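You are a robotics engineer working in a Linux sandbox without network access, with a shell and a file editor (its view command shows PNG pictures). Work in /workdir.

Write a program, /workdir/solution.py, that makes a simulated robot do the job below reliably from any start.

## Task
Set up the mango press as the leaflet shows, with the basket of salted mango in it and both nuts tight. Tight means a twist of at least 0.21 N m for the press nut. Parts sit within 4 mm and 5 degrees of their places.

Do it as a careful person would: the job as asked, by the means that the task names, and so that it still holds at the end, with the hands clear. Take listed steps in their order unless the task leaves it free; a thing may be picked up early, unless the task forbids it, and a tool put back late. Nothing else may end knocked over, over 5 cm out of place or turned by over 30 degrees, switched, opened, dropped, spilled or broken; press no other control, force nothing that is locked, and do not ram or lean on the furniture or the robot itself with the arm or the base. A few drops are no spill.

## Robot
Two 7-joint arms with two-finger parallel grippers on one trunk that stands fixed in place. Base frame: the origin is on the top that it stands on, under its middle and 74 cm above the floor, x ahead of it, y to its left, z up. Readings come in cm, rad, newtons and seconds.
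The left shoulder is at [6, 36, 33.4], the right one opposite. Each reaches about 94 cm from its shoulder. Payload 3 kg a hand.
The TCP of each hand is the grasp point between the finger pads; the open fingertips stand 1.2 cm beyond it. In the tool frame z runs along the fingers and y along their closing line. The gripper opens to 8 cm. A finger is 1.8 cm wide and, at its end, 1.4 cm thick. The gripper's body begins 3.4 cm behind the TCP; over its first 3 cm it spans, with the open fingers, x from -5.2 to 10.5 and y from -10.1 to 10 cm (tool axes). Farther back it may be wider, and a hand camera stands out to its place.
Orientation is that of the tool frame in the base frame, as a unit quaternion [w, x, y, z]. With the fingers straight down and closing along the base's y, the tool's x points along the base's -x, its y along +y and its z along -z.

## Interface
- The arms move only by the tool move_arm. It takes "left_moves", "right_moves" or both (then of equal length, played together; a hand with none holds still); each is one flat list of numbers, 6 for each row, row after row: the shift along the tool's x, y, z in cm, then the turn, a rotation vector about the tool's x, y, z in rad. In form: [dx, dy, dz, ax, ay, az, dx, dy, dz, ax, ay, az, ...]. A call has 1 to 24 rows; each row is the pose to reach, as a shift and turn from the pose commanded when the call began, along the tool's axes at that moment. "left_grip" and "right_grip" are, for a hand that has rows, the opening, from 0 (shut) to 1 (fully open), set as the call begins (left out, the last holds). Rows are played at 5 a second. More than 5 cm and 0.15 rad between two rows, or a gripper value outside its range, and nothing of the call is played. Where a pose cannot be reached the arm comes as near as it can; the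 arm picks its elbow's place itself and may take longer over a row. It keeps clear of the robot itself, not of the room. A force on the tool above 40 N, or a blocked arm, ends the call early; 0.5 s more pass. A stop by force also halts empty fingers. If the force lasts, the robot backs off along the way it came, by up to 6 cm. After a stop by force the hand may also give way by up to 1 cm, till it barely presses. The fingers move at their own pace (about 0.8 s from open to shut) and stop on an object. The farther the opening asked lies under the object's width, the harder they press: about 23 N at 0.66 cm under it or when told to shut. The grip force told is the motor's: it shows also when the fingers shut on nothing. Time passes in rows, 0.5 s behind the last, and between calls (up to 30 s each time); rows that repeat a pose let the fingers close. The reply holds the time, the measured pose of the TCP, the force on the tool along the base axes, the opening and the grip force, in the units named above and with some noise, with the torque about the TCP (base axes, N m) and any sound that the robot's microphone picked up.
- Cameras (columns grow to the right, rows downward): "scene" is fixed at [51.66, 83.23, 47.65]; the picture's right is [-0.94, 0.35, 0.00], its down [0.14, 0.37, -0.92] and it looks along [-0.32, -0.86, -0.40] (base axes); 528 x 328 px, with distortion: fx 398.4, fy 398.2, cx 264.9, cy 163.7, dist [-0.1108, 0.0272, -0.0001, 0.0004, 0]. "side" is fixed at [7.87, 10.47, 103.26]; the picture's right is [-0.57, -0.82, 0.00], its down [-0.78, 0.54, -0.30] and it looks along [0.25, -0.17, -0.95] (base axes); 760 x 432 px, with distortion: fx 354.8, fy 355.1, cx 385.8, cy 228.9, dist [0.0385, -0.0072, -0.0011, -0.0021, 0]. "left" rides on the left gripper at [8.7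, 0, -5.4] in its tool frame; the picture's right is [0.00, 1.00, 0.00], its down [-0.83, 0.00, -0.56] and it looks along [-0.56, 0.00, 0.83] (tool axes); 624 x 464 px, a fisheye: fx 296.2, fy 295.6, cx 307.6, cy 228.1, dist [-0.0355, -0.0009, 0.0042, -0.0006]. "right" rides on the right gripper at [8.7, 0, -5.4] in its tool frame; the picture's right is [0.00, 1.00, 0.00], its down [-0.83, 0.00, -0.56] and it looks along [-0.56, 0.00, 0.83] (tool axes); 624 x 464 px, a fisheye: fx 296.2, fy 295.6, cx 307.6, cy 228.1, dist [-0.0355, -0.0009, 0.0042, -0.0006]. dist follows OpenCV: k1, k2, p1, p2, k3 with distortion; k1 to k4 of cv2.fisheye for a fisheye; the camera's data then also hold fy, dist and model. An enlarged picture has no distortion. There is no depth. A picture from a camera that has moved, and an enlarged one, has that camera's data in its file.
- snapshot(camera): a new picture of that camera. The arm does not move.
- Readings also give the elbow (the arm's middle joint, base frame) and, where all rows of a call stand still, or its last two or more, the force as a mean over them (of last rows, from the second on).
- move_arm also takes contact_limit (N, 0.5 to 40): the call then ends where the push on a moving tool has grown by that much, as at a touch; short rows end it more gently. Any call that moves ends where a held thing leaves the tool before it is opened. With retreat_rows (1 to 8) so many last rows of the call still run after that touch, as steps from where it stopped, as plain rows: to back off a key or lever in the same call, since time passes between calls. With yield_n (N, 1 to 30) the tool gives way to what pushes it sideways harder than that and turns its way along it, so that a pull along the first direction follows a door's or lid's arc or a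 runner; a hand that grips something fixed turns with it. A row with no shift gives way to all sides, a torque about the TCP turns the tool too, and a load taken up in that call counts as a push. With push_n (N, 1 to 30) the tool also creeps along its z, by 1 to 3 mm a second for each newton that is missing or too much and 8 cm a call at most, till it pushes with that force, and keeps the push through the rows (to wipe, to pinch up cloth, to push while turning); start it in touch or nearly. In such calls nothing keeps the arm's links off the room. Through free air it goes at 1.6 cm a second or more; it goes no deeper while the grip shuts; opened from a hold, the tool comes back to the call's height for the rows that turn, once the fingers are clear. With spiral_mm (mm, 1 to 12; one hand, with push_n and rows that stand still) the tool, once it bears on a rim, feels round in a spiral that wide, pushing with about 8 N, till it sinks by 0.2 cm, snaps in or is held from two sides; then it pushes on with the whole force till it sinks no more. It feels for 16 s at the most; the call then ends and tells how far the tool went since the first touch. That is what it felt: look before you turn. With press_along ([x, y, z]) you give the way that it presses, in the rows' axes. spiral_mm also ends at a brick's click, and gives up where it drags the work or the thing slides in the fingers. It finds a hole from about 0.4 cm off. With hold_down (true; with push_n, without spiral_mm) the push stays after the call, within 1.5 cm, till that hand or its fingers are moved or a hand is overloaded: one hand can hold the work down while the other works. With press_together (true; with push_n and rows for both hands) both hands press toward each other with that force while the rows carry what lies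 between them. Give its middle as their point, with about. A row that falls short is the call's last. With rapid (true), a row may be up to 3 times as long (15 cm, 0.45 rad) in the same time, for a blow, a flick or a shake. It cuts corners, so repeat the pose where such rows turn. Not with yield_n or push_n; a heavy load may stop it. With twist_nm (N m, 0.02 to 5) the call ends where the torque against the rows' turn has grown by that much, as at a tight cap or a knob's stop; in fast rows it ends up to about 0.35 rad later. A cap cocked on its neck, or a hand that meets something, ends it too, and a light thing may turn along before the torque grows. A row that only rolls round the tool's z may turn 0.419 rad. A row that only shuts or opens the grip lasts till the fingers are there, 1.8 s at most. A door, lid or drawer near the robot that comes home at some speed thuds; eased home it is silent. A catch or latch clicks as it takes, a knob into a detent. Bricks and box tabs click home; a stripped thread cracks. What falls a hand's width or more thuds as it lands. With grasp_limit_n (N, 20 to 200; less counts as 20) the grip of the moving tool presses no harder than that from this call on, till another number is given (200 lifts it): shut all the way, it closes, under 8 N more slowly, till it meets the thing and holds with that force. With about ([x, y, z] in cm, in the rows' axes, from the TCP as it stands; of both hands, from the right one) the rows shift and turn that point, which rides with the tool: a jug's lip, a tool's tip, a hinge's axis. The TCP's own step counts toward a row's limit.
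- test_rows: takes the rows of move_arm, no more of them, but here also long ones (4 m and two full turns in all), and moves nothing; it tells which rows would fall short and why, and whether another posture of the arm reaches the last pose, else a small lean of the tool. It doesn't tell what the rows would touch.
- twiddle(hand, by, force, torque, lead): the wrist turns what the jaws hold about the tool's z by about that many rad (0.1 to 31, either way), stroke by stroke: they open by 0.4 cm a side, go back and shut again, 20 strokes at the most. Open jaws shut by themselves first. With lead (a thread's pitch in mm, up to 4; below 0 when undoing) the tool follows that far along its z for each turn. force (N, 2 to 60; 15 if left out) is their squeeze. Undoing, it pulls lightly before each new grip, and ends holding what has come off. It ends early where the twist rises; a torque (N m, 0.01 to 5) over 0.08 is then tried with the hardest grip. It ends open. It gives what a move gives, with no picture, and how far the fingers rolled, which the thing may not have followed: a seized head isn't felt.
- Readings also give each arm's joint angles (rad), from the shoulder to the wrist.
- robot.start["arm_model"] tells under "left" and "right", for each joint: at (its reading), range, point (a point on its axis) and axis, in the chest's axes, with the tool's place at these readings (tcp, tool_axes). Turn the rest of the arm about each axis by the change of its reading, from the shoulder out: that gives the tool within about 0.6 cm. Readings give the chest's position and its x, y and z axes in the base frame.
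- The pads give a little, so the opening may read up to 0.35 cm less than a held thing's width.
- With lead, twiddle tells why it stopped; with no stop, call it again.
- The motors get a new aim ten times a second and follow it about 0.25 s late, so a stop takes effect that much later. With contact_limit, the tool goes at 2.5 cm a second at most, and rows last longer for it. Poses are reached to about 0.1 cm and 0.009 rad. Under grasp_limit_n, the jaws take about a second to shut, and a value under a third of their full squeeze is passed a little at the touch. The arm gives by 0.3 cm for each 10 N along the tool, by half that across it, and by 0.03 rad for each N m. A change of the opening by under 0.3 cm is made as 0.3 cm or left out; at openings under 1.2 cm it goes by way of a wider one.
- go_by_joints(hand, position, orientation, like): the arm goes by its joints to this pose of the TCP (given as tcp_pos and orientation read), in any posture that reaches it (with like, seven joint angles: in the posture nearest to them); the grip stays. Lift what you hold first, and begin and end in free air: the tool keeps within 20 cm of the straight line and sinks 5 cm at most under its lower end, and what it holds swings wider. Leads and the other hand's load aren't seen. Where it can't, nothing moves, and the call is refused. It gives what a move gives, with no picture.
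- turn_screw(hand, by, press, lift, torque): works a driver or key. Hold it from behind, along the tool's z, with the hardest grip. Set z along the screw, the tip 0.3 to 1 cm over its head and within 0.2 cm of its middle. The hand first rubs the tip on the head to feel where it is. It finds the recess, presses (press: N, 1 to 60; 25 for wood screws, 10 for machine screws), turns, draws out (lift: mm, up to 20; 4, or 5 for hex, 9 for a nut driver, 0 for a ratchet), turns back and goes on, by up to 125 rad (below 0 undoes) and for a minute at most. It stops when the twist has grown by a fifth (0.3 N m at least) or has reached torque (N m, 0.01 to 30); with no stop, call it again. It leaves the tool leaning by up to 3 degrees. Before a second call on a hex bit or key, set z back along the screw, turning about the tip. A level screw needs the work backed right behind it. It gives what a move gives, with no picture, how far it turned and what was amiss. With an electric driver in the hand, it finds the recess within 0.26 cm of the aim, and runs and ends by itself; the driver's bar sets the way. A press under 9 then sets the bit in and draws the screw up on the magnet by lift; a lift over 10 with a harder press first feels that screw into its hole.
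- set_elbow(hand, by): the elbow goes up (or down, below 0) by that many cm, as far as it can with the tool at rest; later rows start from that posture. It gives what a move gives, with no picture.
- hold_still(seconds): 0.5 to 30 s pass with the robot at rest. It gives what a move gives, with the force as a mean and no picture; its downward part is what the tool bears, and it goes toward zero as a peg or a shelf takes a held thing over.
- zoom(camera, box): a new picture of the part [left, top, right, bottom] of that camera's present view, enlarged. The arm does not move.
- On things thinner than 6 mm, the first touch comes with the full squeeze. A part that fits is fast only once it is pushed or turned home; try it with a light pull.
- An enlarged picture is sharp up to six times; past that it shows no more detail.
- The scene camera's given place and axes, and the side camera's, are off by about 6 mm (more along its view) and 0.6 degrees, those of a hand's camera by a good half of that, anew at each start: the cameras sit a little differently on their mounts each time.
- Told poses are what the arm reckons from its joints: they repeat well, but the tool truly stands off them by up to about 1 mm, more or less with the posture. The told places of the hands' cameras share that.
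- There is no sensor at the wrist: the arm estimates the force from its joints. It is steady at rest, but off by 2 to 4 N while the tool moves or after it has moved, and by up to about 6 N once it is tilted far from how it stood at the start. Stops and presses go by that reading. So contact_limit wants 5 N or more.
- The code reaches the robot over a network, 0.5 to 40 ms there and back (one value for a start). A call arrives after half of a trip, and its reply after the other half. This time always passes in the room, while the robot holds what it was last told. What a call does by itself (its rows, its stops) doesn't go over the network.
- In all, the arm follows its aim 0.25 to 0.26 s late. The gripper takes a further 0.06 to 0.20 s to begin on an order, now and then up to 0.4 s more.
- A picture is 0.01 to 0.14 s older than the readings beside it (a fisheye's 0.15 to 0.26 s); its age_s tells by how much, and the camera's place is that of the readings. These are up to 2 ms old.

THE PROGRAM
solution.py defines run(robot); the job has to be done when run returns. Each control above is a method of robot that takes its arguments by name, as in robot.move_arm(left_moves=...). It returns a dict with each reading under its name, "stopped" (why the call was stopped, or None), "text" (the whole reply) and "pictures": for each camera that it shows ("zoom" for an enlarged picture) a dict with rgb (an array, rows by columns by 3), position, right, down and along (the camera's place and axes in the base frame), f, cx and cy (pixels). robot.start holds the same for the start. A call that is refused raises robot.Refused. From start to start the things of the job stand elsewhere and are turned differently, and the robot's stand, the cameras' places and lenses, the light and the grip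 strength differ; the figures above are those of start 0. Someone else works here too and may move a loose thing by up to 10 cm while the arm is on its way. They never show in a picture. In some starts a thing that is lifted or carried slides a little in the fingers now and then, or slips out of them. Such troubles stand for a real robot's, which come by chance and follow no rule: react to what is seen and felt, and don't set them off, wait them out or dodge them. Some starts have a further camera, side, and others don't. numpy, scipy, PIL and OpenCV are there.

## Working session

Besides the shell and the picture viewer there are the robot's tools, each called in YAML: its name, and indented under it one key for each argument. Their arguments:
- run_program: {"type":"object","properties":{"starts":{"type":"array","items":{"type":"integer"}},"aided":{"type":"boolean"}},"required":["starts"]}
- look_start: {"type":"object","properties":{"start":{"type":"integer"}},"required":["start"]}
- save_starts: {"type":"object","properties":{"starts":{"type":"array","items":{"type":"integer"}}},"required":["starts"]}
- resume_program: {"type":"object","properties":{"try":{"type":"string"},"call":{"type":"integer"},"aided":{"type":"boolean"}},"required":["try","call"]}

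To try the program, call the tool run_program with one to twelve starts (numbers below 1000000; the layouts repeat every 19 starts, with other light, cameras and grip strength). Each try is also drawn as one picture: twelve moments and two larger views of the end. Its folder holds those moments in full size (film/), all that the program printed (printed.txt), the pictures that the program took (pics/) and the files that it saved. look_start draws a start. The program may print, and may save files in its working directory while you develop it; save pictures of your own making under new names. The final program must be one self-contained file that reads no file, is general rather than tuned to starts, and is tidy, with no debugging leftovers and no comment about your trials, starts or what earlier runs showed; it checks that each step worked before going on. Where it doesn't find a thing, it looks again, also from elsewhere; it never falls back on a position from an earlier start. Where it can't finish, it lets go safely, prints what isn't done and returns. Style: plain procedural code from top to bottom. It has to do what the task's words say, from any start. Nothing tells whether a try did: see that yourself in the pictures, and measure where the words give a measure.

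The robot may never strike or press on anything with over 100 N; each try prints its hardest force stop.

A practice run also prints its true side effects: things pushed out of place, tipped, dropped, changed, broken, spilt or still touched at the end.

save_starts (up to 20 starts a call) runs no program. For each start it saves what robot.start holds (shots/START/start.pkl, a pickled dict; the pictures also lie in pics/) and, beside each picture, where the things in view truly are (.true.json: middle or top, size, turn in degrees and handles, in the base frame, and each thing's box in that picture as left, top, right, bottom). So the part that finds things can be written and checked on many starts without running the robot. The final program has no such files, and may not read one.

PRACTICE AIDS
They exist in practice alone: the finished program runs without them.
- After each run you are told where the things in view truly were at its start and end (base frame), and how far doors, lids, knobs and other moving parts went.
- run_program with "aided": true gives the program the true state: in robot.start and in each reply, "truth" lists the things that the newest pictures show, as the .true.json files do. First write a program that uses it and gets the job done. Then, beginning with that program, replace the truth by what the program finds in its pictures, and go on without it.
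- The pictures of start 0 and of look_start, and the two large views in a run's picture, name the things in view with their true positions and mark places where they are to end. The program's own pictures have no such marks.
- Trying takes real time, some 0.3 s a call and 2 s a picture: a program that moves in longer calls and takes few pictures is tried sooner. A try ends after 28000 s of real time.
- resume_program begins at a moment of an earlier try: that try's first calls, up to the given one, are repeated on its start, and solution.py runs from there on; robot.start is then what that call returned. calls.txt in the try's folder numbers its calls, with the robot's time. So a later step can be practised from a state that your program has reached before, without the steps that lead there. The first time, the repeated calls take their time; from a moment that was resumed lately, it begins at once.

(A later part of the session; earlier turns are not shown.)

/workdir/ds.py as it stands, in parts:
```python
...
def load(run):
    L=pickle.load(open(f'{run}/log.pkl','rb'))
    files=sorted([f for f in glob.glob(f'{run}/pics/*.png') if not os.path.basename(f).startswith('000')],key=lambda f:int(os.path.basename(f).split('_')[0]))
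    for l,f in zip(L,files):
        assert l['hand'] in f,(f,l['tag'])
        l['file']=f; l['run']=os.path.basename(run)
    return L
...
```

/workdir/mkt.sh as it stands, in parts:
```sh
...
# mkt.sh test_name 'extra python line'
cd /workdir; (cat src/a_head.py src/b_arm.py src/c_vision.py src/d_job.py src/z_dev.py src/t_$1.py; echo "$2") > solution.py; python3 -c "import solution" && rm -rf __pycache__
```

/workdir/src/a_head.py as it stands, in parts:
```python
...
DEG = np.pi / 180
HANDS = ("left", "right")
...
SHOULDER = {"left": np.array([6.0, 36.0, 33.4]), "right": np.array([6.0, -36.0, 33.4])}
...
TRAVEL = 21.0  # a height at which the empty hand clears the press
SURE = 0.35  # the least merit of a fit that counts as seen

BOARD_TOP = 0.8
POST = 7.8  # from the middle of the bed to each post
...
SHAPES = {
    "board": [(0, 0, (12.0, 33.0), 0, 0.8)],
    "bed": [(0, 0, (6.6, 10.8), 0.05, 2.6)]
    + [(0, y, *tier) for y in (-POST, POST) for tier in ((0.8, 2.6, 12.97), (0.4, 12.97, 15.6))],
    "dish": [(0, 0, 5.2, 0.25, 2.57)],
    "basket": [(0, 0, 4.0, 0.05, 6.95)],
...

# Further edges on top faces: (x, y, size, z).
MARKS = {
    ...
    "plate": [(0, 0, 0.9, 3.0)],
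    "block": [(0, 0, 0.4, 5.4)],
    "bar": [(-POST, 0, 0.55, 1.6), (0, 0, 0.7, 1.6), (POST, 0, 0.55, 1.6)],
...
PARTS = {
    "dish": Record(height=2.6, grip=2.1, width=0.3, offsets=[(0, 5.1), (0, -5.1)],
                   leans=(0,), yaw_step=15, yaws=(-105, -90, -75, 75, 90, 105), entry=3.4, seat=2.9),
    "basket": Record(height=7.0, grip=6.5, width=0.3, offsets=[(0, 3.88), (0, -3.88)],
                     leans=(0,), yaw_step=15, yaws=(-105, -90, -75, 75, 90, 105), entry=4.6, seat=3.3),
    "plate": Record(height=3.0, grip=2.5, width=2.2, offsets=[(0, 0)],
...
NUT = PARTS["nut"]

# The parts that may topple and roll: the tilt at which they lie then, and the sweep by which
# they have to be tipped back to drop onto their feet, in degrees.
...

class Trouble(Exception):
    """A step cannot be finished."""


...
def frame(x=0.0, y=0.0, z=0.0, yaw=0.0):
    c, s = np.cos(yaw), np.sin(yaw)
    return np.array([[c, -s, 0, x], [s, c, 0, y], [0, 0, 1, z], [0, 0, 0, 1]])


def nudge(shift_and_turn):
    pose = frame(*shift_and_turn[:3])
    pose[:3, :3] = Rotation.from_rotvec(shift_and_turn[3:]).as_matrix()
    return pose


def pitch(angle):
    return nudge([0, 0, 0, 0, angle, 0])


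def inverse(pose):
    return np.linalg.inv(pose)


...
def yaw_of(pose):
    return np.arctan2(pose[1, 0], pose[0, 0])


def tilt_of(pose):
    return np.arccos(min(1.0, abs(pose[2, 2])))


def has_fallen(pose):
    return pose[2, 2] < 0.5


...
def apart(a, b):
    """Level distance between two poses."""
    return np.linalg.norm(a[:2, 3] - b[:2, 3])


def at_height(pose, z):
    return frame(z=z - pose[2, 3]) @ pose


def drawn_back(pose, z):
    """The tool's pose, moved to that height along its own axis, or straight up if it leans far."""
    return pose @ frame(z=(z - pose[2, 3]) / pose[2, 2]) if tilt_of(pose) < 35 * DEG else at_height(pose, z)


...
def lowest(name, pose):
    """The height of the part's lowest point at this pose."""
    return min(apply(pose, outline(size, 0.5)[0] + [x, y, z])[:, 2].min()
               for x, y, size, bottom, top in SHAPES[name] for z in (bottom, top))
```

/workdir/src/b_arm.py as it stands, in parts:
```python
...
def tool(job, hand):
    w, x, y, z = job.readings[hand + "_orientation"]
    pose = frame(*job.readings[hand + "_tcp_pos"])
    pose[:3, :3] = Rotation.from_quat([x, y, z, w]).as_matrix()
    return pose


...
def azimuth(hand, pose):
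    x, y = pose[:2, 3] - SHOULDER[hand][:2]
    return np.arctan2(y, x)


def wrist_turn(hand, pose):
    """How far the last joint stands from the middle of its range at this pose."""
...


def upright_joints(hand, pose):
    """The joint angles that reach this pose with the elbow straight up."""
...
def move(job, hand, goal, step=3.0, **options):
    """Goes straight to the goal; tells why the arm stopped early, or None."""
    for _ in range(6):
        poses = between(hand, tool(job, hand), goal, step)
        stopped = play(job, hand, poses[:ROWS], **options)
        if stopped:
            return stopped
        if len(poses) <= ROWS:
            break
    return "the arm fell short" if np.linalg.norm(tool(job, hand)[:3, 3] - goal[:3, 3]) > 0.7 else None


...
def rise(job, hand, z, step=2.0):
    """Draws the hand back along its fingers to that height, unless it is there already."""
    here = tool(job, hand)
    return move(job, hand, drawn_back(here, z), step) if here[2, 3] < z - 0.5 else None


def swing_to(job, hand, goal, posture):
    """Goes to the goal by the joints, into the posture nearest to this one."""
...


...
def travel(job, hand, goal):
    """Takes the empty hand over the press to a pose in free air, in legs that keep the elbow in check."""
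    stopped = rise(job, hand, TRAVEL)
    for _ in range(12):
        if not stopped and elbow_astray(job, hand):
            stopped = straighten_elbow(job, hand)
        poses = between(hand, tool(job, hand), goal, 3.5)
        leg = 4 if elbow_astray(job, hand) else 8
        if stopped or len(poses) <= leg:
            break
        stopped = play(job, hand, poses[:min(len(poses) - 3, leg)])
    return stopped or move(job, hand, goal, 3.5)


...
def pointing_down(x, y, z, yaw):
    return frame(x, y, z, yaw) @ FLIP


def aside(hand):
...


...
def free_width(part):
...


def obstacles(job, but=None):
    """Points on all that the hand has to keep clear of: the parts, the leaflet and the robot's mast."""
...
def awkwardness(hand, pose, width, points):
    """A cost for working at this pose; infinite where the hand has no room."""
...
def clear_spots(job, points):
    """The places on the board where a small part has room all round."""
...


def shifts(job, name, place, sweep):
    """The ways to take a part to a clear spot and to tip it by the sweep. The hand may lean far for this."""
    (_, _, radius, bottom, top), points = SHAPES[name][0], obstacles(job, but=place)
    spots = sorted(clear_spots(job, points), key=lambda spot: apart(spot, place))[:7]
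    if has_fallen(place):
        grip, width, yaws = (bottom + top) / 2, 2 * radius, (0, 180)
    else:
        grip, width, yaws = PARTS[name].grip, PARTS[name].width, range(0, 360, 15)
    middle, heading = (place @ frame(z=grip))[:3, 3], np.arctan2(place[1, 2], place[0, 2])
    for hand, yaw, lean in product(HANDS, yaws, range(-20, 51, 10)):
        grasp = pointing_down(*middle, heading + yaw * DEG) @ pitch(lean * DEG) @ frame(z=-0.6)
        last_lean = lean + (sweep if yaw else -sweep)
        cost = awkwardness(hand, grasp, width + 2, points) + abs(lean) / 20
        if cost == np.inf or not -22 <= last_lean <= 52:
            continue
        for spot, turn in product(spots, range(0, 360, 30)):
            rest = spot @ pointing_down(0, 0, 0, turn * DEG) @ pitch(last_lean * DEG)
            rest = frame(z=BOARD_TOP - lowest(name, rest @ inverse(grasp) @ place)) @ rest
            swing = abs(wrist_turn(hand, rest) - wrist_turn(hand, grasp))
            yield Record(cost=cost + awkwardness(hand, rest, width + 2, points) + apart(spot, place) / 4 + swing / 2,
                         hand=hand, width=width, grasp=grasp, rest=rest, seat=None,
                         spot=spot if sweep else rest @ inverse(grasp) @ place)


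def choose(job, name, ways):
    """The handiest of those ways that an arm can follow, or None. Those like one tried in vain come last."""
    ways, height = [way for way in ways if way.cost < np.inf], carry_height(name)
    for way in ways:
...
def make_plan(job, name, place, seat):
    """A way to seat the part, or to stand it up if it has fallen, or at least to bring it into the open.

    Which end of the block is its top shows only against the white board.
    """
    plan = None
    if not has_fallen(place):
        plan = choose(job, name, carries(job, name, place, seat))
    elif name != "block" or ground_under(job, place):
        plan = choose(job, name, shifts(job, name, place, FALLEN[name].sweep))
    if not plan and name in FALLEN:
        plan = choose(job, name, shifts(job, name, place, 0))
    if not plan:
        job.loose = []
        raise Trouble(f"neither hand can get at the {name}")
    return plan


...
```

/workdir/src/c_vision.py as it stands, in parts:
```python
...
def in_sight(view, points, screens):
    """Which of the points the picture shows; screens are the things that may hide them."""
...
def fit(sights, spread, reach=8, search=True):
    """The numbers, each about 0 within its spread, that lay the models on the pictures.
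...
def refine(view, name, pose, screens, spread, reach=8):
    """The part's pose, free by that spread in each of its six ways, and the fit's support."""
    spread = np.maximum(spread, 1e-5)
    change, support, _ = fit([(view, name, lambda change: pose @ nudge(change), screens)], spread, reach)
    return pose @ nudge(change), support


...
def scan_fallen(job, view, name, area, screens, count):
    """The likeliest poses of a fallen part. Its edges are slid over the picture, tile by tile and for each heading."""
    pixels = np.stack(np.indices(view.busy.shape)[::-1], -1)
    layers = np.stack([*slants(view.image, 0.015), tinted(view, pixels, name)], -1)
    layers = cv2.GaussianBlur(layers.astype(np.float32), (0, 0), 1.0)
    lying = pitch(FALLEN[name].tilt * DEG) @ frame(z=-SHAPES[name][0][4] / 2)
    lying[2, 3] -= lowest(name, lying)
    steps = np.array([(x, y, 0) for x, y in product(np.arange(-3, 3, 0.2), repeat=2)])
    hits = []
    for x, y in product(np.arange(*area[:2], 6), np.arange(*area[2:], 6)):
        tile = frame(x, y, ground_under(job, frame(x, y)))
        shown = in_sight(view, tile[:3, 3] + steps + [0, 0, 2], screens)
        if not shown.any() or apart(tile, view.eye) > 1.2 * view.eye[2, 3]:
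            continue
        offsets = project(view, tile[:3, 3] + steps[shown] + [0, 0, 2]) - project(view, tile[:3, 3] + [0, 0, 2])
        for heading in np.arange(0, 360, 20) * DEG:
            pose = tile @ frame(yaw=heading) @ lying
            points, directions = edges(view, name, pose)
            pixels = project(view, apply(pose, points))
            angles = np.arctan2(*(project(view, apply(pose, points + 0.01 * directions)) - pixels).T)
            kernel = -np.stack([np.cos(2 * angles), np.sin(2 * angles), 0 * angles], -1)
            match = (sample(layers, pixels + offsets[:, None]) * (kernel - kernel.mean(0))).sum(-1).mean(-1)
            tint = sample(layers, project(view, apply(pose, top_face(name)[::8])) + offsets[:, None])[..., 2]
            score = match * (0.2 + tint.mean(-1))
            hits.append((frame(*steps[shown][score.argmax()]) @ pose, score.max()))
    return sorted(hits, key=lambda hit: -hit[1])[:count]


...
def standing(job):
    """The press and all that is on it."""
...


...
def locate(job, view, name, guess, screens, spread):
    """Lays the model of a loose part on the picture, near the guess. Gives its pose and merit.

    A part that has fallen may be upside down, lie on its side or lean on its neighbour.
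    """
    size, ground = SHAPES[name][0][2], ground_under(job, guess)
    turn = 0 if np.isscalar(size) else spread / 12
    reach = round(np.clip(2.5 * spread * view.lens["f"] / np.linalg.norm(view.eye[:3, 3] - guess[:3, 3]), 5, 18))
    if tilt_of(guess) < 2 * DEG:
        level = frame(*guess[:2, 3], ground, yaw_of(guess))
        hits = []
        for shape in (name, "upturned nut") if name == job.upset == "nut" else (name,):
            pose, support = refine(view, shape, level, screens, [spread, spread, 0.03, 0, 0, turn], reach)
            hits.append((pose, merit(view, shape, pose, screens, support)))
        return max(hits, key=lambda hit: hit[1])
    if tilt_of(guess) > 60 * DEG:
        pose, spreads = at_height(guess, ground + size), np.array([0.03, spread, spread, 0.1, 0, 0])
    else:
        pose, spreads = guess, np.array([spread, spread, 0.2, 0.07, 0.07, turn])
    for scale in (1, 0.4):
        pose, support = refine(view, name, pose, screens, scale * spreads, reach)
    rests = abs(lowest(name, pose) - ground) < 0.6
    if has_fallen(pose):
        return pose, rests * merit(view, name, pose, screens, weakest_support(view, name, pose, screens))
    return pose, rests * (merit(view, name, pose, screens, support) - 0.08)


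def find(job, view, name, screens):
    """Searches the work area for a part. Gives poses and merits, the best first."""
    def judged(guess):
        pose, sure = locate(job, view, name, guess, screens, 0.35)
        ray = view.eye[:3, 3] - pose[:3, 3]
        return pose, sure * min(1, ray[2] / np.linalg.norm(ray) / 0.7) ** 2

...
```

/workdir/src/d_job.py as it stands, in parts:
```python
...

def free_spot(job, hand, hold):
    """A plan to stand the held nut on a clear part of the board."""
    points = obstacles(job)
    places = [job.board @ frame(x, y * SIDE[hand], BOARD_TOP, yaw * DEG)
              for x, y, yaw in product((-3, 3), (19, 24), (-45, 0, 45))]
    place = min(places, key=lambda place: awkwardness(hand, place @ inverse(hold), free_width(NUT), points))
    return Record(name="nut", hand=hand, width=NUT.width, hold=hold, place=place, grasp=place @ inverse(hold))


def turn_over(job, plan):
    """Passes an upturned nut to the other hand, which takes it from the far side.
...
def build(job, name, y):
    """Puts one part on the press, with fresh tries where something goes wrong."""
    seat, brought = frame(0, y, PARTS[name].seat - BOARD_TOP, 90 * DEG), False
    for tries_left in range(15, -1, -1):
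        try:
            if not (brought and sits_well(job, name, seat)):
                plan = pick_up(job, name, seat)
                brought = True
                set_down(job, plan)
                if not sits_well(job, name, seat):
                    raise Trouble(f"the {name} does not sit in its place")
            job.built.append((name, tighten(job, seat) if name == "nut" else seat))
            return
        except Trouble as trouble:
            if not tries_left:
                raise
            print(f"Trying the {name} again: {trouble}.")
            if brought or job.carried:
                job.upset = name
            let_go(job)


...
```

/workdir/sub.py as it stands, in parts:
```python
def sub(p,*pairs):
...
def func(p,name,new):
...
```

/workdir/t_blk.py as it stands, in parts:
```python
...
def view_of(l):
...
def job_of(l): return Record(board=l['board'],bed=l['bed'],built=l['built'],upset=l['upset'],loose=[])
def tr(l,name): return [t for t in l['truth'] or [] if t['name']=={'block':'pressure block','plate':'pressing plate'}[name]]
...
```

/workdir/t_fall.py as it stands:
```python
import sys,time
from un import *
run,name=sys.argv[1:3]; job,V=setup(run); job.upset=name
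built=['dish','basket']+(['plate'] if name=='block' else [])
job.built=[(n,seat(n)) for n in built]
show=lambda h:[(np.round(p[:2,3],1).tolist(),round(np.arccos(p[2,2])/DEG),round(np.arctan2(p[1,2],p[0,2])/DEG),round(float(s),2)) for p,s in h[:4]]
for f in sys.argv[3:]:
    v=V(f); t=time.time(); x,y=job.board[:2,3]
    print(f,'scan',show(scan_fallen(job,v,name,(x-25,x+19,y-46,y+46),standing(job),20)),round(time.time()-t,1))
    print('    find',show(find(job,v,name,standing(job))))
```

View /workdir/m.png

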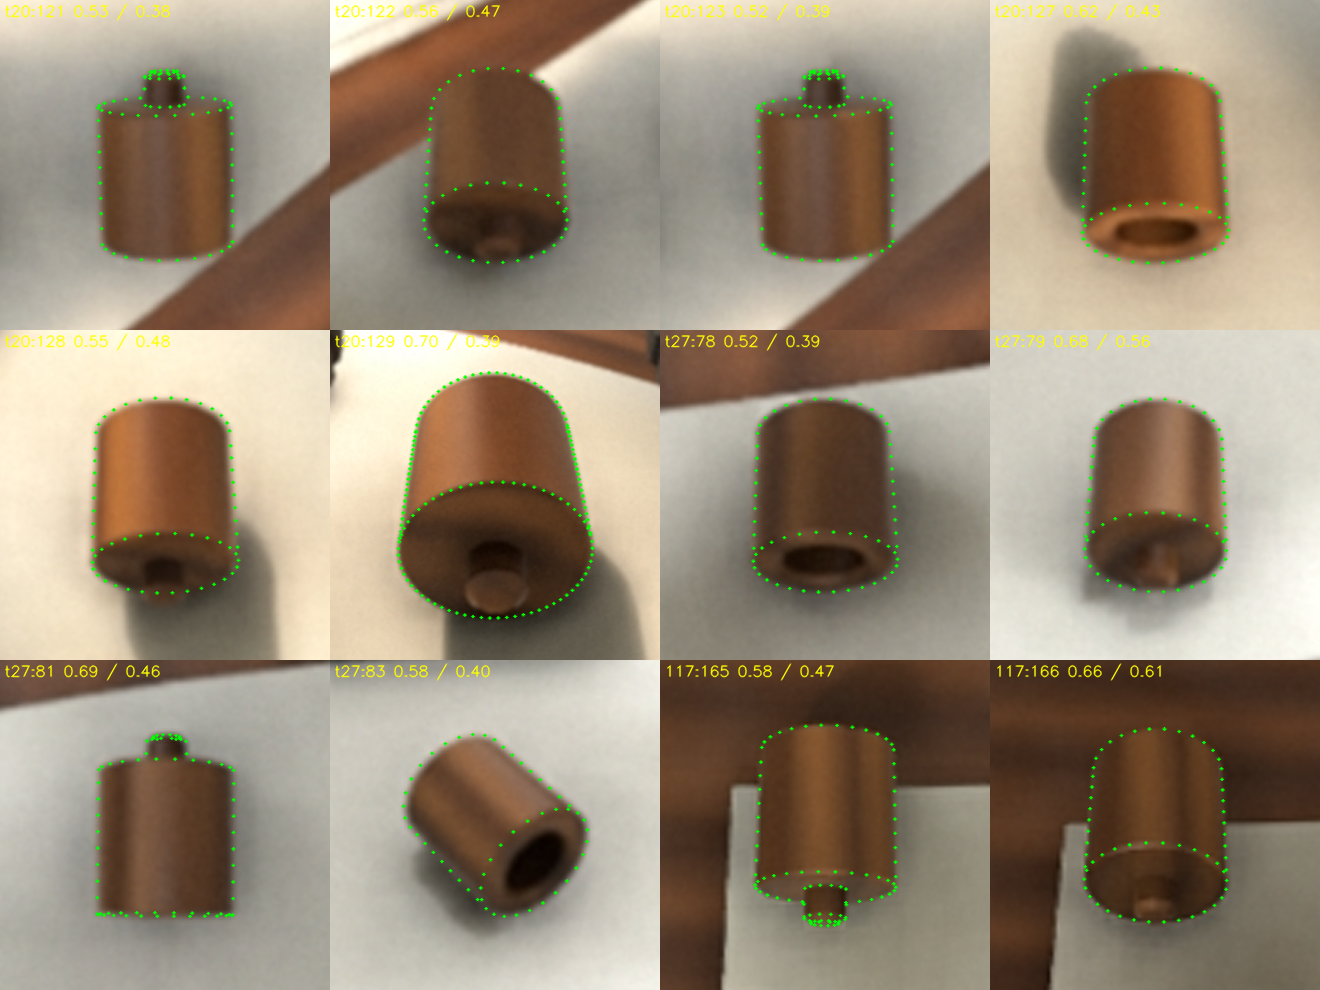

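```bash
cd /workdir && python3 - <<'P'
from sub import *
A,B,C,D=('src/a_head.py','src/b_arm.py','src/c_vision.py','src/d_job.py')
sub(A,('''    "block": [(0, 0, 0.4, 5.4)],''','''    "block": [(0, 0, 0.4, 5.4), (0, 0, 1.18, 0.04)],'''))
P
python3 t_blk.py | cut -c1-24,150-; python3 t_fall.py 063_start118 block 313 325 361 366 407 | grep find; python3 - <<'P'
import pickle
for r,i in (('064_start111',34),('064_start117',25),('064_start20',29)):
    L=pickle.load(open(f'/workdir/runs/{r}/log.pkl','rb'))
    print([t for t in L[i-1]['truth'] if t['tilt']>20])
P
```

```text
t20:121 0.53 / 0.31 {'na]} [-0.76, 0.64, -0.0] [41.01, 20.48, 2.79]
t20:122 0.47 / 0.47 {'na]} [0.75, -0.66, -0.0] [41.75, 19.83, 2.8]
t20:123 0.52 / 0.34 {'na]} [-0.77, 0.64, -0.0] [41.0, 20.51, 2.79]
t20:127 0.61 / 0.43 {'na5]} [0.86, 0.51, -0.0] [33.05, 25.7, 2.79]
t20:128 0.48 / 0.41 {'na5]} [0.86, 0.51, 0.0] [33.04, 25.7, 2.79]
t20:129 0.52 / 0.39 {'na5]} [-0.86, -0.5, -0.0] [32.09, 25.09, 2.79]
t27:78 0.53 / 0.39 {'nam]} [0.16, 0.99, -0.0] [32.76, 31.39, 2.79]
t27:79 0.56 / 0.50 {'nam]} [0.16, 0.99, -0.0] [32.67, 31.46, 2.79]
t27:81 0.70 / 0.46 {'nam]} [0.16, 0.99, -0.0] [32.73, 31.39, 2.8]
t27:83 0.59 / 0.40 {'nam} [0.5, -0.87, 0.0] [33.56, 25.75, 2.8]
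117:165 0.58 / 0.36 {'na]} [-1.0, 0.01, 0.0] [42.76, 33.33, 2.8]
117:166 0.61 / 0.48 {'na]} [-1.0, 0.0, 0.0] [42.81, 33.33, 2.8]
    find [([16.1, 29.9], 90, -82, 0.44), ([16.7, 25.6], 90, 98, 0.33), ([16.7, 25.6], 90, 98, 0.33), ([19.5, 28.5], 90, -179, 0.2)]
    find [([16.7, 25.5], 90, 102, 0.47), ([17.7, 25.7], 90, 100, 0.41), ([16.8, 30.0], 90, -79, 0.33), ([14.1, 29.5], 90, -78, 0.31)]
    find [([32.3, 37.6], 90, 179, 0.39), ([16.6, 25.4], 90, 98, 0.33), ([32.3, 37.6], 90, 1, 0.3), ([16.0, 29.7], 90, -82, 0.3)]
    find [([17.9, 25.8], 90, 102, 0.37), ([16.6, 24.9], 90, 99, 0.33), ([41.8, 41.5], 90, -81, 0.32), ([16.9, 30.5], 90, -77, 0.3)]
    find [([16.0, 30.0], 90, -86, 0.45), ([16.0, 30.0], 90, -86, 0.45), ([16.6, 25.5], 90, 100, 0.43), ([17.8, 25.7], 90, 99, 0.37)]
[{'name': 'pressure block', 'centre': [17.9, 22.1, 2.5], 'size': [4.0, 4.0, 5.4], 'yaw': -31.0, 'tilt': 148, 'foot_top_z': [-1.3, 6.3]}]
[{'name': 'pressing plate', 'centre': [15.8, -25.3, 3.6], 'size': [7.2, 7.2, 3.0], 'yaw': -10.0, 'tilt': 90, 'foot_top_z': [-1.3, 8.4]}]
[{'name': 'pressing plate', 'centre': [15.6, -15.2, 1.5], 'size': [7.2, 7.2, 3.0], 'yaw': 130.0, 'tilt': 180, 'foot_top_z': [0.0, 3.0]}]
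```

```bash
cd /workdir && python3 - <<'P'
from sub import *
A,B,C,D=('src/a_head.py','src/b_arm.py','src/c_vision.py','src/d_job.py')
s=open(A).read(); i=s.index('# The parts that may topple'); j=s.index('\n\nclass Trouble')
open(A,'w').write(s[:i]+'''# The parts that may topple and roll: each tilt at which they can come to rest, and the sweep that
# tips them from there to their next one or lets them drop onto their feet, in degrees.
FALLEN = {"plate": {90: 45, 141: 72, 180: 39}, "block": {90: 62, 148: 58}, "nut": {90: 32}}
'''+s[j:])
sub(A,('''SURE = 0.35  # the least merit of a fit that counts as seen
''','''SURE = 0.35  # the least merit of a fit that counts as seen
FELL_SHORT = "the arm fell short"
'''),('''# Further edges on top faces: (x, y, size, z).''','''# Further edges on the faces: (x, y, size, z).'''))
sub(B,('''    return "the arm fell short" if''','''    return FELL_SHORT if'''),
('''    return stopped or move(job, hand, goal, 3.5)
''','''    stopped = stopped or move(job, hand, goal, 3.5)
    if stopped == FELL_SHORT and tool(job, hand)[2, 3] > TRAVEL - 1:
        above = at_height(goal, max(goal[2, 3], TRAVEL + 6))
        stopped = swing_to(job, hand, above, upright_joints(hand, above)) or move(job, hand, goal)
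    return stopped
'''),
('''    """Takes the empty hand over the press to a pose in free air, in legs that keep the elbow in check."""
''','''    """Takes the empty hand over the press to a pose in free air, in legs that keep the elbow in check.

    Where the arm cannot follow the straight way, it goes by its joints.
    """
'''),
('''    return move(job, hand, drawn_back(here, z), step) if here[2, 3] < z - 0.5 else None
''','''    stopped = move(job, hand, drawn_back(here, z), step) if here[2, 3] < z - 0.5 else None
    return move(job, hand, at_height(here, z), step) if stopped == FELL_SHORT else stopped
'''),
('''    """Draws the hand back along its fingers to that height, unless it is there already."""''',
 '''    """Draws the hand back along its fingers to that height, or else straight up, unless it is there already."""'''),
('''        plan = choose(job, name, shifts(job, name, place, FALLEN[name].sweep))
''','''        tilt = min(FALLEN[name], key=lambda tilt: abs(tilt * DEG - np.arccos(max(-1, place[2, 2]))))
        plan = choose(job, name, shifts(job, name, place, FALLEN[name][tilt]))
'''))
func(B,'shifts','''
def shifts(job, name, place, sweep):
    """The ways to take a part to a clear spot and to tip it by the sweep.

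    The hand may lean far for this, which the arm does best in its own plane.
    """
    (_, _, radius, bottom, top), points = SHAPES[name][0], obstacles(job, but=place)
    spots = [spot for spot in clear_spots(job, points) if sweep or apart(spot, place) > 3]
    grip, width = ((bottom + top) / 2, 2 * radius) if has_fallen(place) else (PARTS[name].grip, PARTS[name].width)
    middle, heading = (place @ frame(z=grip))[:3, 3], np.arctan2(place[1, 2], place[0, 2])
    yaws = (0, 180) if tilt_of(place) > 20 * DEG else range(0, 360, 20)
    for hand, yaw, lean in product(HANDS, yaws, range(-20, 51, 10)):
        grasp = pointing_down(*middle, heading + yaw * DEG) @ pitch(lean * DEG) @ frame(z=-0.6)
        last_lean = lean + (sweep if yaw else -sweep)
        askew = abs(lean * np.sin(heading + yaw * DEG - azimuth(hand, grasp)))
        cost = awkwardness(hand, grasp, width + 2, points)
        if cost > 12 or not -22 <= last_lean <= 52 or (sweep and askew > 22):
            continue
        for spot, turn in product(spots, (0, np.pi)):
            rest = pointing_down(*spot[:3, 3], azimuth(hand, spot) + turn) @ pitch(last_lean * DEG)
            rest[2, 3] += BOARD_TOP - lowest(name, rest @ inverse(grasp) @ place)
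            laid = rest @ inverse(grasp) @ place
            detour = apart(spot, place) / 4 + abs(wrist_turn(hand, rest) - wrist_turn(hand, grasp)) / 2
            strain = abs(lean) / 15 + askew / 5 + abs(np.linalg.norm(spot[:2, 3] - SHOULDER[hand][:2]) - 55) / 6
            yield Record(cost=cost + awkwardness(hand, rest, width + 2, points) + detour + strain, hand=hand,
                         width=width, grasp=grasp, rest=rest, seat=None, spot=spot if laid[2, 2] > 0.2 else laid)
''')
sub(C,('''    spread = np.maximum(spread, 1e-5)
    change, support, _ = fit([(view, name, lambda change: pose @ nudge(change), screens)], spread, reach)
    return pose @ nudge(change), support
''','''    def moved(change):
        return level @ nudge(change) @ inverse(level) @ pose

    level = frame(*pose[:3, 3], yaw_of(pose))
    change, support, _ = fit([(view, name, moved, screens)], np.maximum(spread, 1e-5), reach)
    return moved(change), support
'''),
('''    """The part's pose, free by that spread in each of its six ways, and the fit's support."""''',
 '''    """The part's pose, free by that spread along and about level axes, and the fit's support."""'''),
('''    lying = pitch(FALLEN[name].tilt * DEG) @ frame(z=-SHAPES[name][0][4] / 2)
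    lying[2, 3] -= lowest(name, lying)
''','''    lies = [frame(yaw=heading * DEG) @ pitch(tilt * DEG) @ frame(z=-SHAPES[name][0][4] / 2)
            for tilt in FALLEN[name] for heading in range(0, 360, 20 if tilt < 180 else 360)]
    lies = [frame(z=-lowest(name, lie)) @ lie for lie in lies]
'''),
('''        for heading in np.arange(0, 360, 20) * DEG:
            pose = tile @ frame(yaw=heading) @ lying
''','''        for pose in tile @ np.array(lies):
'''),
('''Its edges are slid over the picture, tile by tile and for each heading."""''','''Its edges are slid over the picture, tile by tile and for each lie."""'''),
('''    if tilt_of(guess) < 2 * DEG:
        level''','''    if guess[2, 2] > np.cos(2 * DEG):
        level'''),
('''    if tilt_of(guess) > 60 * DEG:
        pose, spreads = at_height(guess, ground + size), np.array([0.03, spread, spread, 0.1, 0, 0])
''','''    if has_fallen(guess):
        pose, spreads = frame(z=ground - lowest(name, guess)) @ guess, np.array([spread, spread, 0.05, 0.01, 0.01, 0.1])
'''),
('''        return pose, sure * min(1, ray[2] / np.linalg.norm(ray) / 0.7) ** 2''','''        return pose, sure * min(1, ray[2] / np.linalg.norm(ray) / (0.87 if has_fallen(pose) else 0.7)) ** 2'''),
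(''' or apart(tile, view.eye) > 1.2 * view.eye[2, 3]''',''' or apart(tile, view.eye) > view.eye[2, 3]'''))
func(D,'free_spot','''
def free_spot(job, hand, hold):
    """A plan to stand the held nut on a clear part of the board, near at hand."""
    def cost(spot):
        return awkwardness(hand, spot @ inverse(hold), free_width(NUT), points) + apart(spot, aside(hand)) / 10

    points = obstacles(job)
    place = min(clear_spots(job, points), key=cost)
    return Record(name="nut", hand=hand, width=NUT.width, hold=hold, place=place, grasp=place @ inverse(hold))
''')
sub(D,('for tries_left in range(15, -1, -1):','for tries_left in range(24, -1, -1):'))
P
cat > t_ev.py <<'P'
"""fallen-part detection on the harness logs: per view best hit near truth and best false hit"""
import sys,time
from t_blk import *
from multiprocessing import Pool
def one(a):
    run,i,name=a; l=ds.load(run)[i]; v=view_of(l); job=job_of(l); job.upset=name; t=tr(l,name)[0]; c=np.array(t['centre'])
    N={'press bar':'bar','press nut':'nut','pressure block':'block','pressing plate':'plate'}
    scr=standing(job)+[(n,p) for n,p,tl in l['T'] if n in ('bar','plate') and n!=name and tl<5 and p[2,3]<2]
    t0=time.time(); H=find(job,v,name,scr); dt=time.time()-t0
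    mid=lambda p:(p@frame(z=PARTS[name].height/2))[:3,3]
    near=[h for h in H if np.linalg.norm(mid(h[0])[:2]-c[:2])<2.2]; far=[h for h in H if np.linalg.norm(mid(h[0])[:2]-c[:2])>=2.2]
    f=lambda h:'-' if not h else f"{h[0][1]:.2f} t{np.arccos(np.clip(h[0][0][2,2],-1,1))/DEG:.0f} e{np.linalg.norm(mid(h[0][0])[:2]-c[:2]):.1f}"
    ray=v.eye[:3,3]-c
    return f"{run[-6:]}:{i} {name} T{t['tilt']} {l['tag'][:6]} d{np.linalg.norm(ray):.0f} el{np.degrees(np.arcsin(ray[2]/np.linalg.norm(ray))):.0f} vis{int(in_sight(v,c[None]+[0,0,1.5],standing(job))[0])} | {f(near)} | false {f(far)} {dt:.0f}s"
if __name__=='__main__':
    J=[]
    for run,name,a,b in eval(sys.argv[1]):
        L=ds.load('runs/'+run); J+=[('runs/'+run,i,name) for i in range(a,b) if tr(L[i],name)]
    with Pool(os.cpu_count()) as p: print('\n'.join(p.map(one,J)))
P
nproc; OMP_NUM_THREADS=1 python3 t_ev.py "[('064_start111','block',33,47),('064_start117','plate',24,35),('064_start20','plate',28,36),('064_start27','plate',26,31),('064_start118','plate',36,43)]"
```

```text
2
art111:33 block T148 run d16 el70 vis0 | - | false 0.41 t148 e2.9 5s
art111:34 block T148 survey d47 el52 vis1 | 0.45 t148 e0.1 | false 0.28 t90 e5.4 10s
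art111:35 block T148 survey d74 el30 vis0 | - | false 0.33 t0 e50.4 10s
art111:36 block T148 search d51 el36 vis1 | 0.25 t0 e0.5 | false 0.29 t11 e34.2 10s
art111:37 block T148 search d32 el73 vis0 | - | false 0.33 t14 e28.5 10s
art111:38 block T148 search d51 el36 vis0 | - | false 0.33 t0 e34.3 10s
art111:39 block T148 search d36 el57 vis1 | 0.53 t148 e0.1 | false 0.39 t0 e30.0 9s
art111:40 block T148 search d37 el54 vis0 | - | false 0.17 t0 e50.6 8s
art111:41 block T148 search d37 el54 vis1 | 0.51 t148 e0.2 | false 0.21 t0 e2.8 9s
art111:42 block T148 search d44 el44 vis1 | 0.40 t148 e0.3 | false 0.32 t0 e32.9 10s
art111:43 block T148 search d38 el52 vis1 | 0.35 t148 e0.2 | false 0.32 t0 e31.5 11s
art111:44 block T148 search d55 el33 vis0 | - | false 0.36 t14 e48.8 8s
art111:45 block T148 search d34 el64 vis0 | - | false 0.26 t90 e23.3 8s
art111:46 block T148 aim_gr d26 el57 vis1 | 0.53 t148 e0.1 | false 0.21 t90 e23.2 7s
art117:24 plate T90 run d28 el85 vis1 | 0.67 t90 e0.1 | false 0.21 t141 e2.7 5s
art117:25 plate T90 aim_gr d26 el45 vis1 | 0.47 t90 e2.0 | false 0.25 t11 e4.6 6s
art117:26 plate T90 survey d76 el28 vis0 | - | false 0.08 t0 e12.7 10s
art117:27 plate T90 survey d47 el50 vis1 | 0.44 t90 e0.1 | false 0.10 t141 e36.5 10s
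art117:28 plate T90 search d35 el54 vis1 | 0.58 t90 e0.0 | false 0.23 t90 e2.3 11s
art117:29 plate T90 search d51 el34 vis0 | - | false 0.10 t0 e36.4 9s
art117:30 plate T90 search d35 el54 vis1 | 0.48 t90 e0.1 | false 0.21 t11 e38.4 11s
art117:31 plate T90 search d66 el26 vis1 | 0.08 t0 e1.5 | false 0.15 t13 e2.6 10s
art117:32 plate T90 search d45 el39 vis1 | 0.13 t90 e0.5 | false 0.16 t0 e3.3 10s
art117:33 plate T90 search d47 el38 vis0 | - | false 0.12 t180 e48.2 9s
art117:34 plate T90 search d38 el50 vis1 | 0.50 t90 e0.1 | false 0.20 t141 e3.2 10s
tart20:28 plate T180 run d30 el89 vis0 | 0.82 t180 e0.2 | false 0.06 t141 e2.8 4s
tart20:29 plate T180 aim_gr d29 el46 vis1 | 0.46 t180 e0.1 | false 0.17 t141 e2.3 6s
tart20:30 plate T180 aim_gr d27 el72 vis1 | 0.78 t180 e0.0 | false 0.09 t0 e3.5 7s
tart20:31 plate T180 aim_gr d27 el70 vis1 | 0.74 t141 e0.4 | false 0.10 t0 e3.7 8s
tart20:32 plate T180 aim_gr d14 el48 vis1 | 0.41 t179 e0.0 | false 0.21 t0 e2.2 6s
tart20:33 plate T180 survey d70 el33 vis0 | - | false 0.08 t0 e35.5 10s
tart20:34 plate T180 survey d51 el47 vis1 | 0.39 t0 e2.0 | false 0.12 t0 e2.5 11s
tart20:35 plate T180 search d33 el69 vis0 | - | false 0.11 t90 e37.1 10s
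tart27:26 plate T180 run d29 el89 vis1 | 0.85 t180 e0.0 | false 0.04 t0 e16.3 6s
tart27:27 plate T180 aim_gr d27 el51 vis1 | 0.55 t180 e0.1 | false 0.03 t0 e15.5 6s
tart27:28 plate T180 survey d68 el34 vis1 | 0.24 t5 e2.1 | false 0.24 t0 e2.8 11s
tart27:29 plate T180 survey d52 el47 vis1 | 0.44 t5 e1.7 | false 0.45 t0 e2.2 11s
tart27:30 plate T180 aim_gr d29 el45 vis1 | 0.45 t180 e0.1 | false 0.20 t90 e2.6 5s
art118:36 plate T180 run d29 el89 vis1 | 0.70 t180 e0.2 | false 0.04 t0 e41.1 5s
art118:37 plate T180 aim_gr d27 el67 vis1 | 0.62 t180 e0.2 | false 0.05 t0 e23.9 8s
art118:38 plate T180 aim_gr d27 el53 vis1 | 0.51 t180 e0.2 | false 0.02 t0 e19.9 5s
art118:39 plate T180 survey d51 el48 vis1 | 0.48 t180 e0.4 | false 0.39 t0 e2.3 10s
art118:40 plate T180 survey d68 el34 vis0 | - | false 0.11 t141 e42.8 10s
art118:41 plate T180 aim_gr d26 el72 vis1 | 0.74 t180 e0.2 | false 0.04 t0 e12.7 7s
art118:42 plate T180 aim_gr d27 el53 vis1 | 0.52 t180 e0.3 | false 0.06 t15 e2.3 7s
```

```bash
cd /workdir && ls && wc -l src/*.py && cat mk.sh mkt.sh && cat src/t_topple.py
```

```text
a.png
a.txt
b.png
b.txt
col.pkl
ds.py
explore5.py
final_v1.py
final_v2.py
layouts.pkl
lib0.py
m.png
m2.png
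meas.py
mk.sh
mkt.sh
mont.py
mounts.pkl
o1.txt
o2.txt
pics
plancheck.py
probe.py
rep.sh
runs
seat.pkl
shots
solution.py
src
src_old
src_v2
src_v2f
start0
sub.py
t_102.py
t_107.py
t_80.py
t_axis.py
t_bar.py
t_base.py
t_bias.py
t_blk.py
t_cal.py
t_col.py
t_col2.py
t_col3.py
t_col4.py
t_col5.py
t_col6.py
t_det.py
t_det2.py
t_dims.py
t_el.py
t_ev.py
t_fall.py
t_fall2.py
t_held.py
t_hue.py
t_lyfp.py
t_map.py
t_ov.py
t_plan.py
t_plan2.py
t_plan3.py
t_press.py
t_prof.py
t_proj.py
t_reg.py
t_seat.py
t_set.py
t_show.py
t_sup.py
t_sv.py
t_tilt.py
t_up.py
t_up2.py
t_w.py
tbl.py
un.py
   180 src/a_head.py
   122 src/aided_job.py
    52 src/aided_survey.py
   381 src/b_arm.py
   447 src/c_vision.py
   435 src/d_job.py
    25 src/t_check.py
    35 src/t_curve.py
    16 src/t_elb.py
    24 src/t_elbow.py
    17 src/t_elbow2.py
    24 src/t_flip.py
    37 src/t_lay.py
     8 src/t_lift.py
    21 src/t_park.py
    27 src/t_reach.py
    16 src/t_rim.py
    18 src/t_rim2.py
    64 src/t_topple.py
    20 src/t_twist.py
    26 src/t_weak.py
    84 src/z_dev.py
  2079 total
#!/bin/bash
# mk.sh dev | final
cd /workdir; cat src/a_head.py src/b_arm.py src/c_vision.py src/d_job.py > solution.py
[ "$1" = dev ] && cat src/z_dev.py >> solution.py
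python3 -c "import solution" && rm -rf __pycache__ && wc -l solution.py
#!/bin/bash
# mkt.sh test_name 'extra python line'
cd /workdir; (cat src/a_head.py src/b_arm.py src/c_vision.py src/d_job.py src/z_dev.py src/t_$1.py; echo "$2") > solution.py; python3 -c "import solution" && rm -rf __pycache__

H=Record(lay=False,laid=False,rng=None)
def lay_ways(job,name,place):
    pts=obstacles(job,but=place); first,last,up={'plate':(-25,68,3),'block':(-20,55,0.3),'nut':(-20,66,4)}[name]
    spots=[]
    while len(spots)<2:
        p=frame(*(job.board[:2,3]+[H.rng.uniform(-19,11) if H.rng.random()<.5 else H.rng.uniform(-19,-13),H.rng.uniform(-40,40)]))
        if np.linalg.norm(pts[:,:2]-p[:2,3],axis=1).min()>(4 if name!='plate' else 6) and p[0,3]>13 and min(np.linalg.norm(p[:2,3]-SHOULDER[h][:2]) for h in HANDS)>13.5 and abs(p[1,3]-job.board[1,3])>9: spots.append(p)
    mid=(place@frame(z=PARTS[name].grip))[:3,3]; w=PARTS[name].width
    for hand in HANDS:
        rests=[]
        for spot,turn in product(spots,range(0,360,20)):
            g=pointing_down(*mid,0)@pitch(first*DEG)@frame(z=-.6); rest=spot@pointing_down(0,0,0,turn*DEG)@pitch(last*DEG)
            rest=frame(z=ground_under(job,spot)+up-lowest(name,rest@inverse(g)@place))@rest
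            rests.append((rest,spot,awkwardness(hand,rest,w+2,pts)+8*H.rng.random()))
        for yaw in range(0,360,30):
            g=pointing_down(*mid,yaw*DEG)@pitch(first*DEG)@frame(z=-.6); c=awkwardness(hand,g,w+2,pts)
            for rest,spot,rc in rests: yield Record(cost=c+rc,hand=hand,width=w,grasp=g,rest=rest,seat=None,spot=at_height(spot,ground_under(job,spot)),lay=True)
_mp=make_plan
def make_plan(job,name,place,seat):
    plan=_mp(job,name,place,seat)
    if H.lay and plan.seat is not None:
        for _ in range(3):
            p=choose(job,name,lay_ways(job,name,place))
            if p: return p
        H.lay=False
    return plan
_sh=shift
def shift(job,plan):
    _sh(job,plan); H.laid=hasattr(plan,'lay')
def truth_of(job,name):
    for h in HANDS: pass
    return [[(t['centre'],t['tilt']) for t in l['truth'] or [] if NAMES.get(t['name'])==name] for l in LOG[-1:]]
def all_views(job):
    ts=take_stock; globals()['take_stock']=lambda *a:False
    search(job,survey(job)); globals()['take_stock']=ts
def run(robot):
    job=Record(robot=robot,readings=robot.start,hand='left',mount={h:np.eye(4) for h in HANDS},white={h:np.ones(3) for h in HANDS},board=None,bed=None,loose=[],built=[],tried=[],carried=None,upset=None,searches=0)
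    H.rng=np.random.default_rng(int(robot.start['pictures']['left']['rgb'].sum())%100000)
    search(job,get_bearings(job))
    for name in ('dish','basket'): build(job,name,0)
    for name,K in PLAN:
        seat=frame(0,POST if name=='nut' else 0,PARTS[name].seat-BOARD_TOP,90*DEG); k=0; n=0; H.lay=True
        while n<12:
            H.laid=False; n+=1
            try:
                pick_up(job,name,seat); say('CHAOS picked',name,'tries',n); let_go(job); break
            except Trouble as t:
                if job.carried: job.upset=name
                let_go(job)
                if H.laid:
                    look(job,job.hand); k+=1; say('CHAOS laid',name,truth_of(job,name),'after tries',n); n=0; H.lay=k<K
                    if name=='block': all_views(job)
        else:
            say('CHAOS FAILED',name,truth_of(job,name)); job.loose=[]
    H.lay=False
    if FLIPS:
        real=is_upturned
        globals()['is_upturned']=lambda *a:True
        for k in range(FLIPS*2):
            try: pick_up(job,'nut',frame(0,POST,15,90*DEG))
            except Trouble as t: say('CHAOS flip',t); job.upset='nut'
            let_go(job)
    travel(job,job.hand,aside(job.hand))
```

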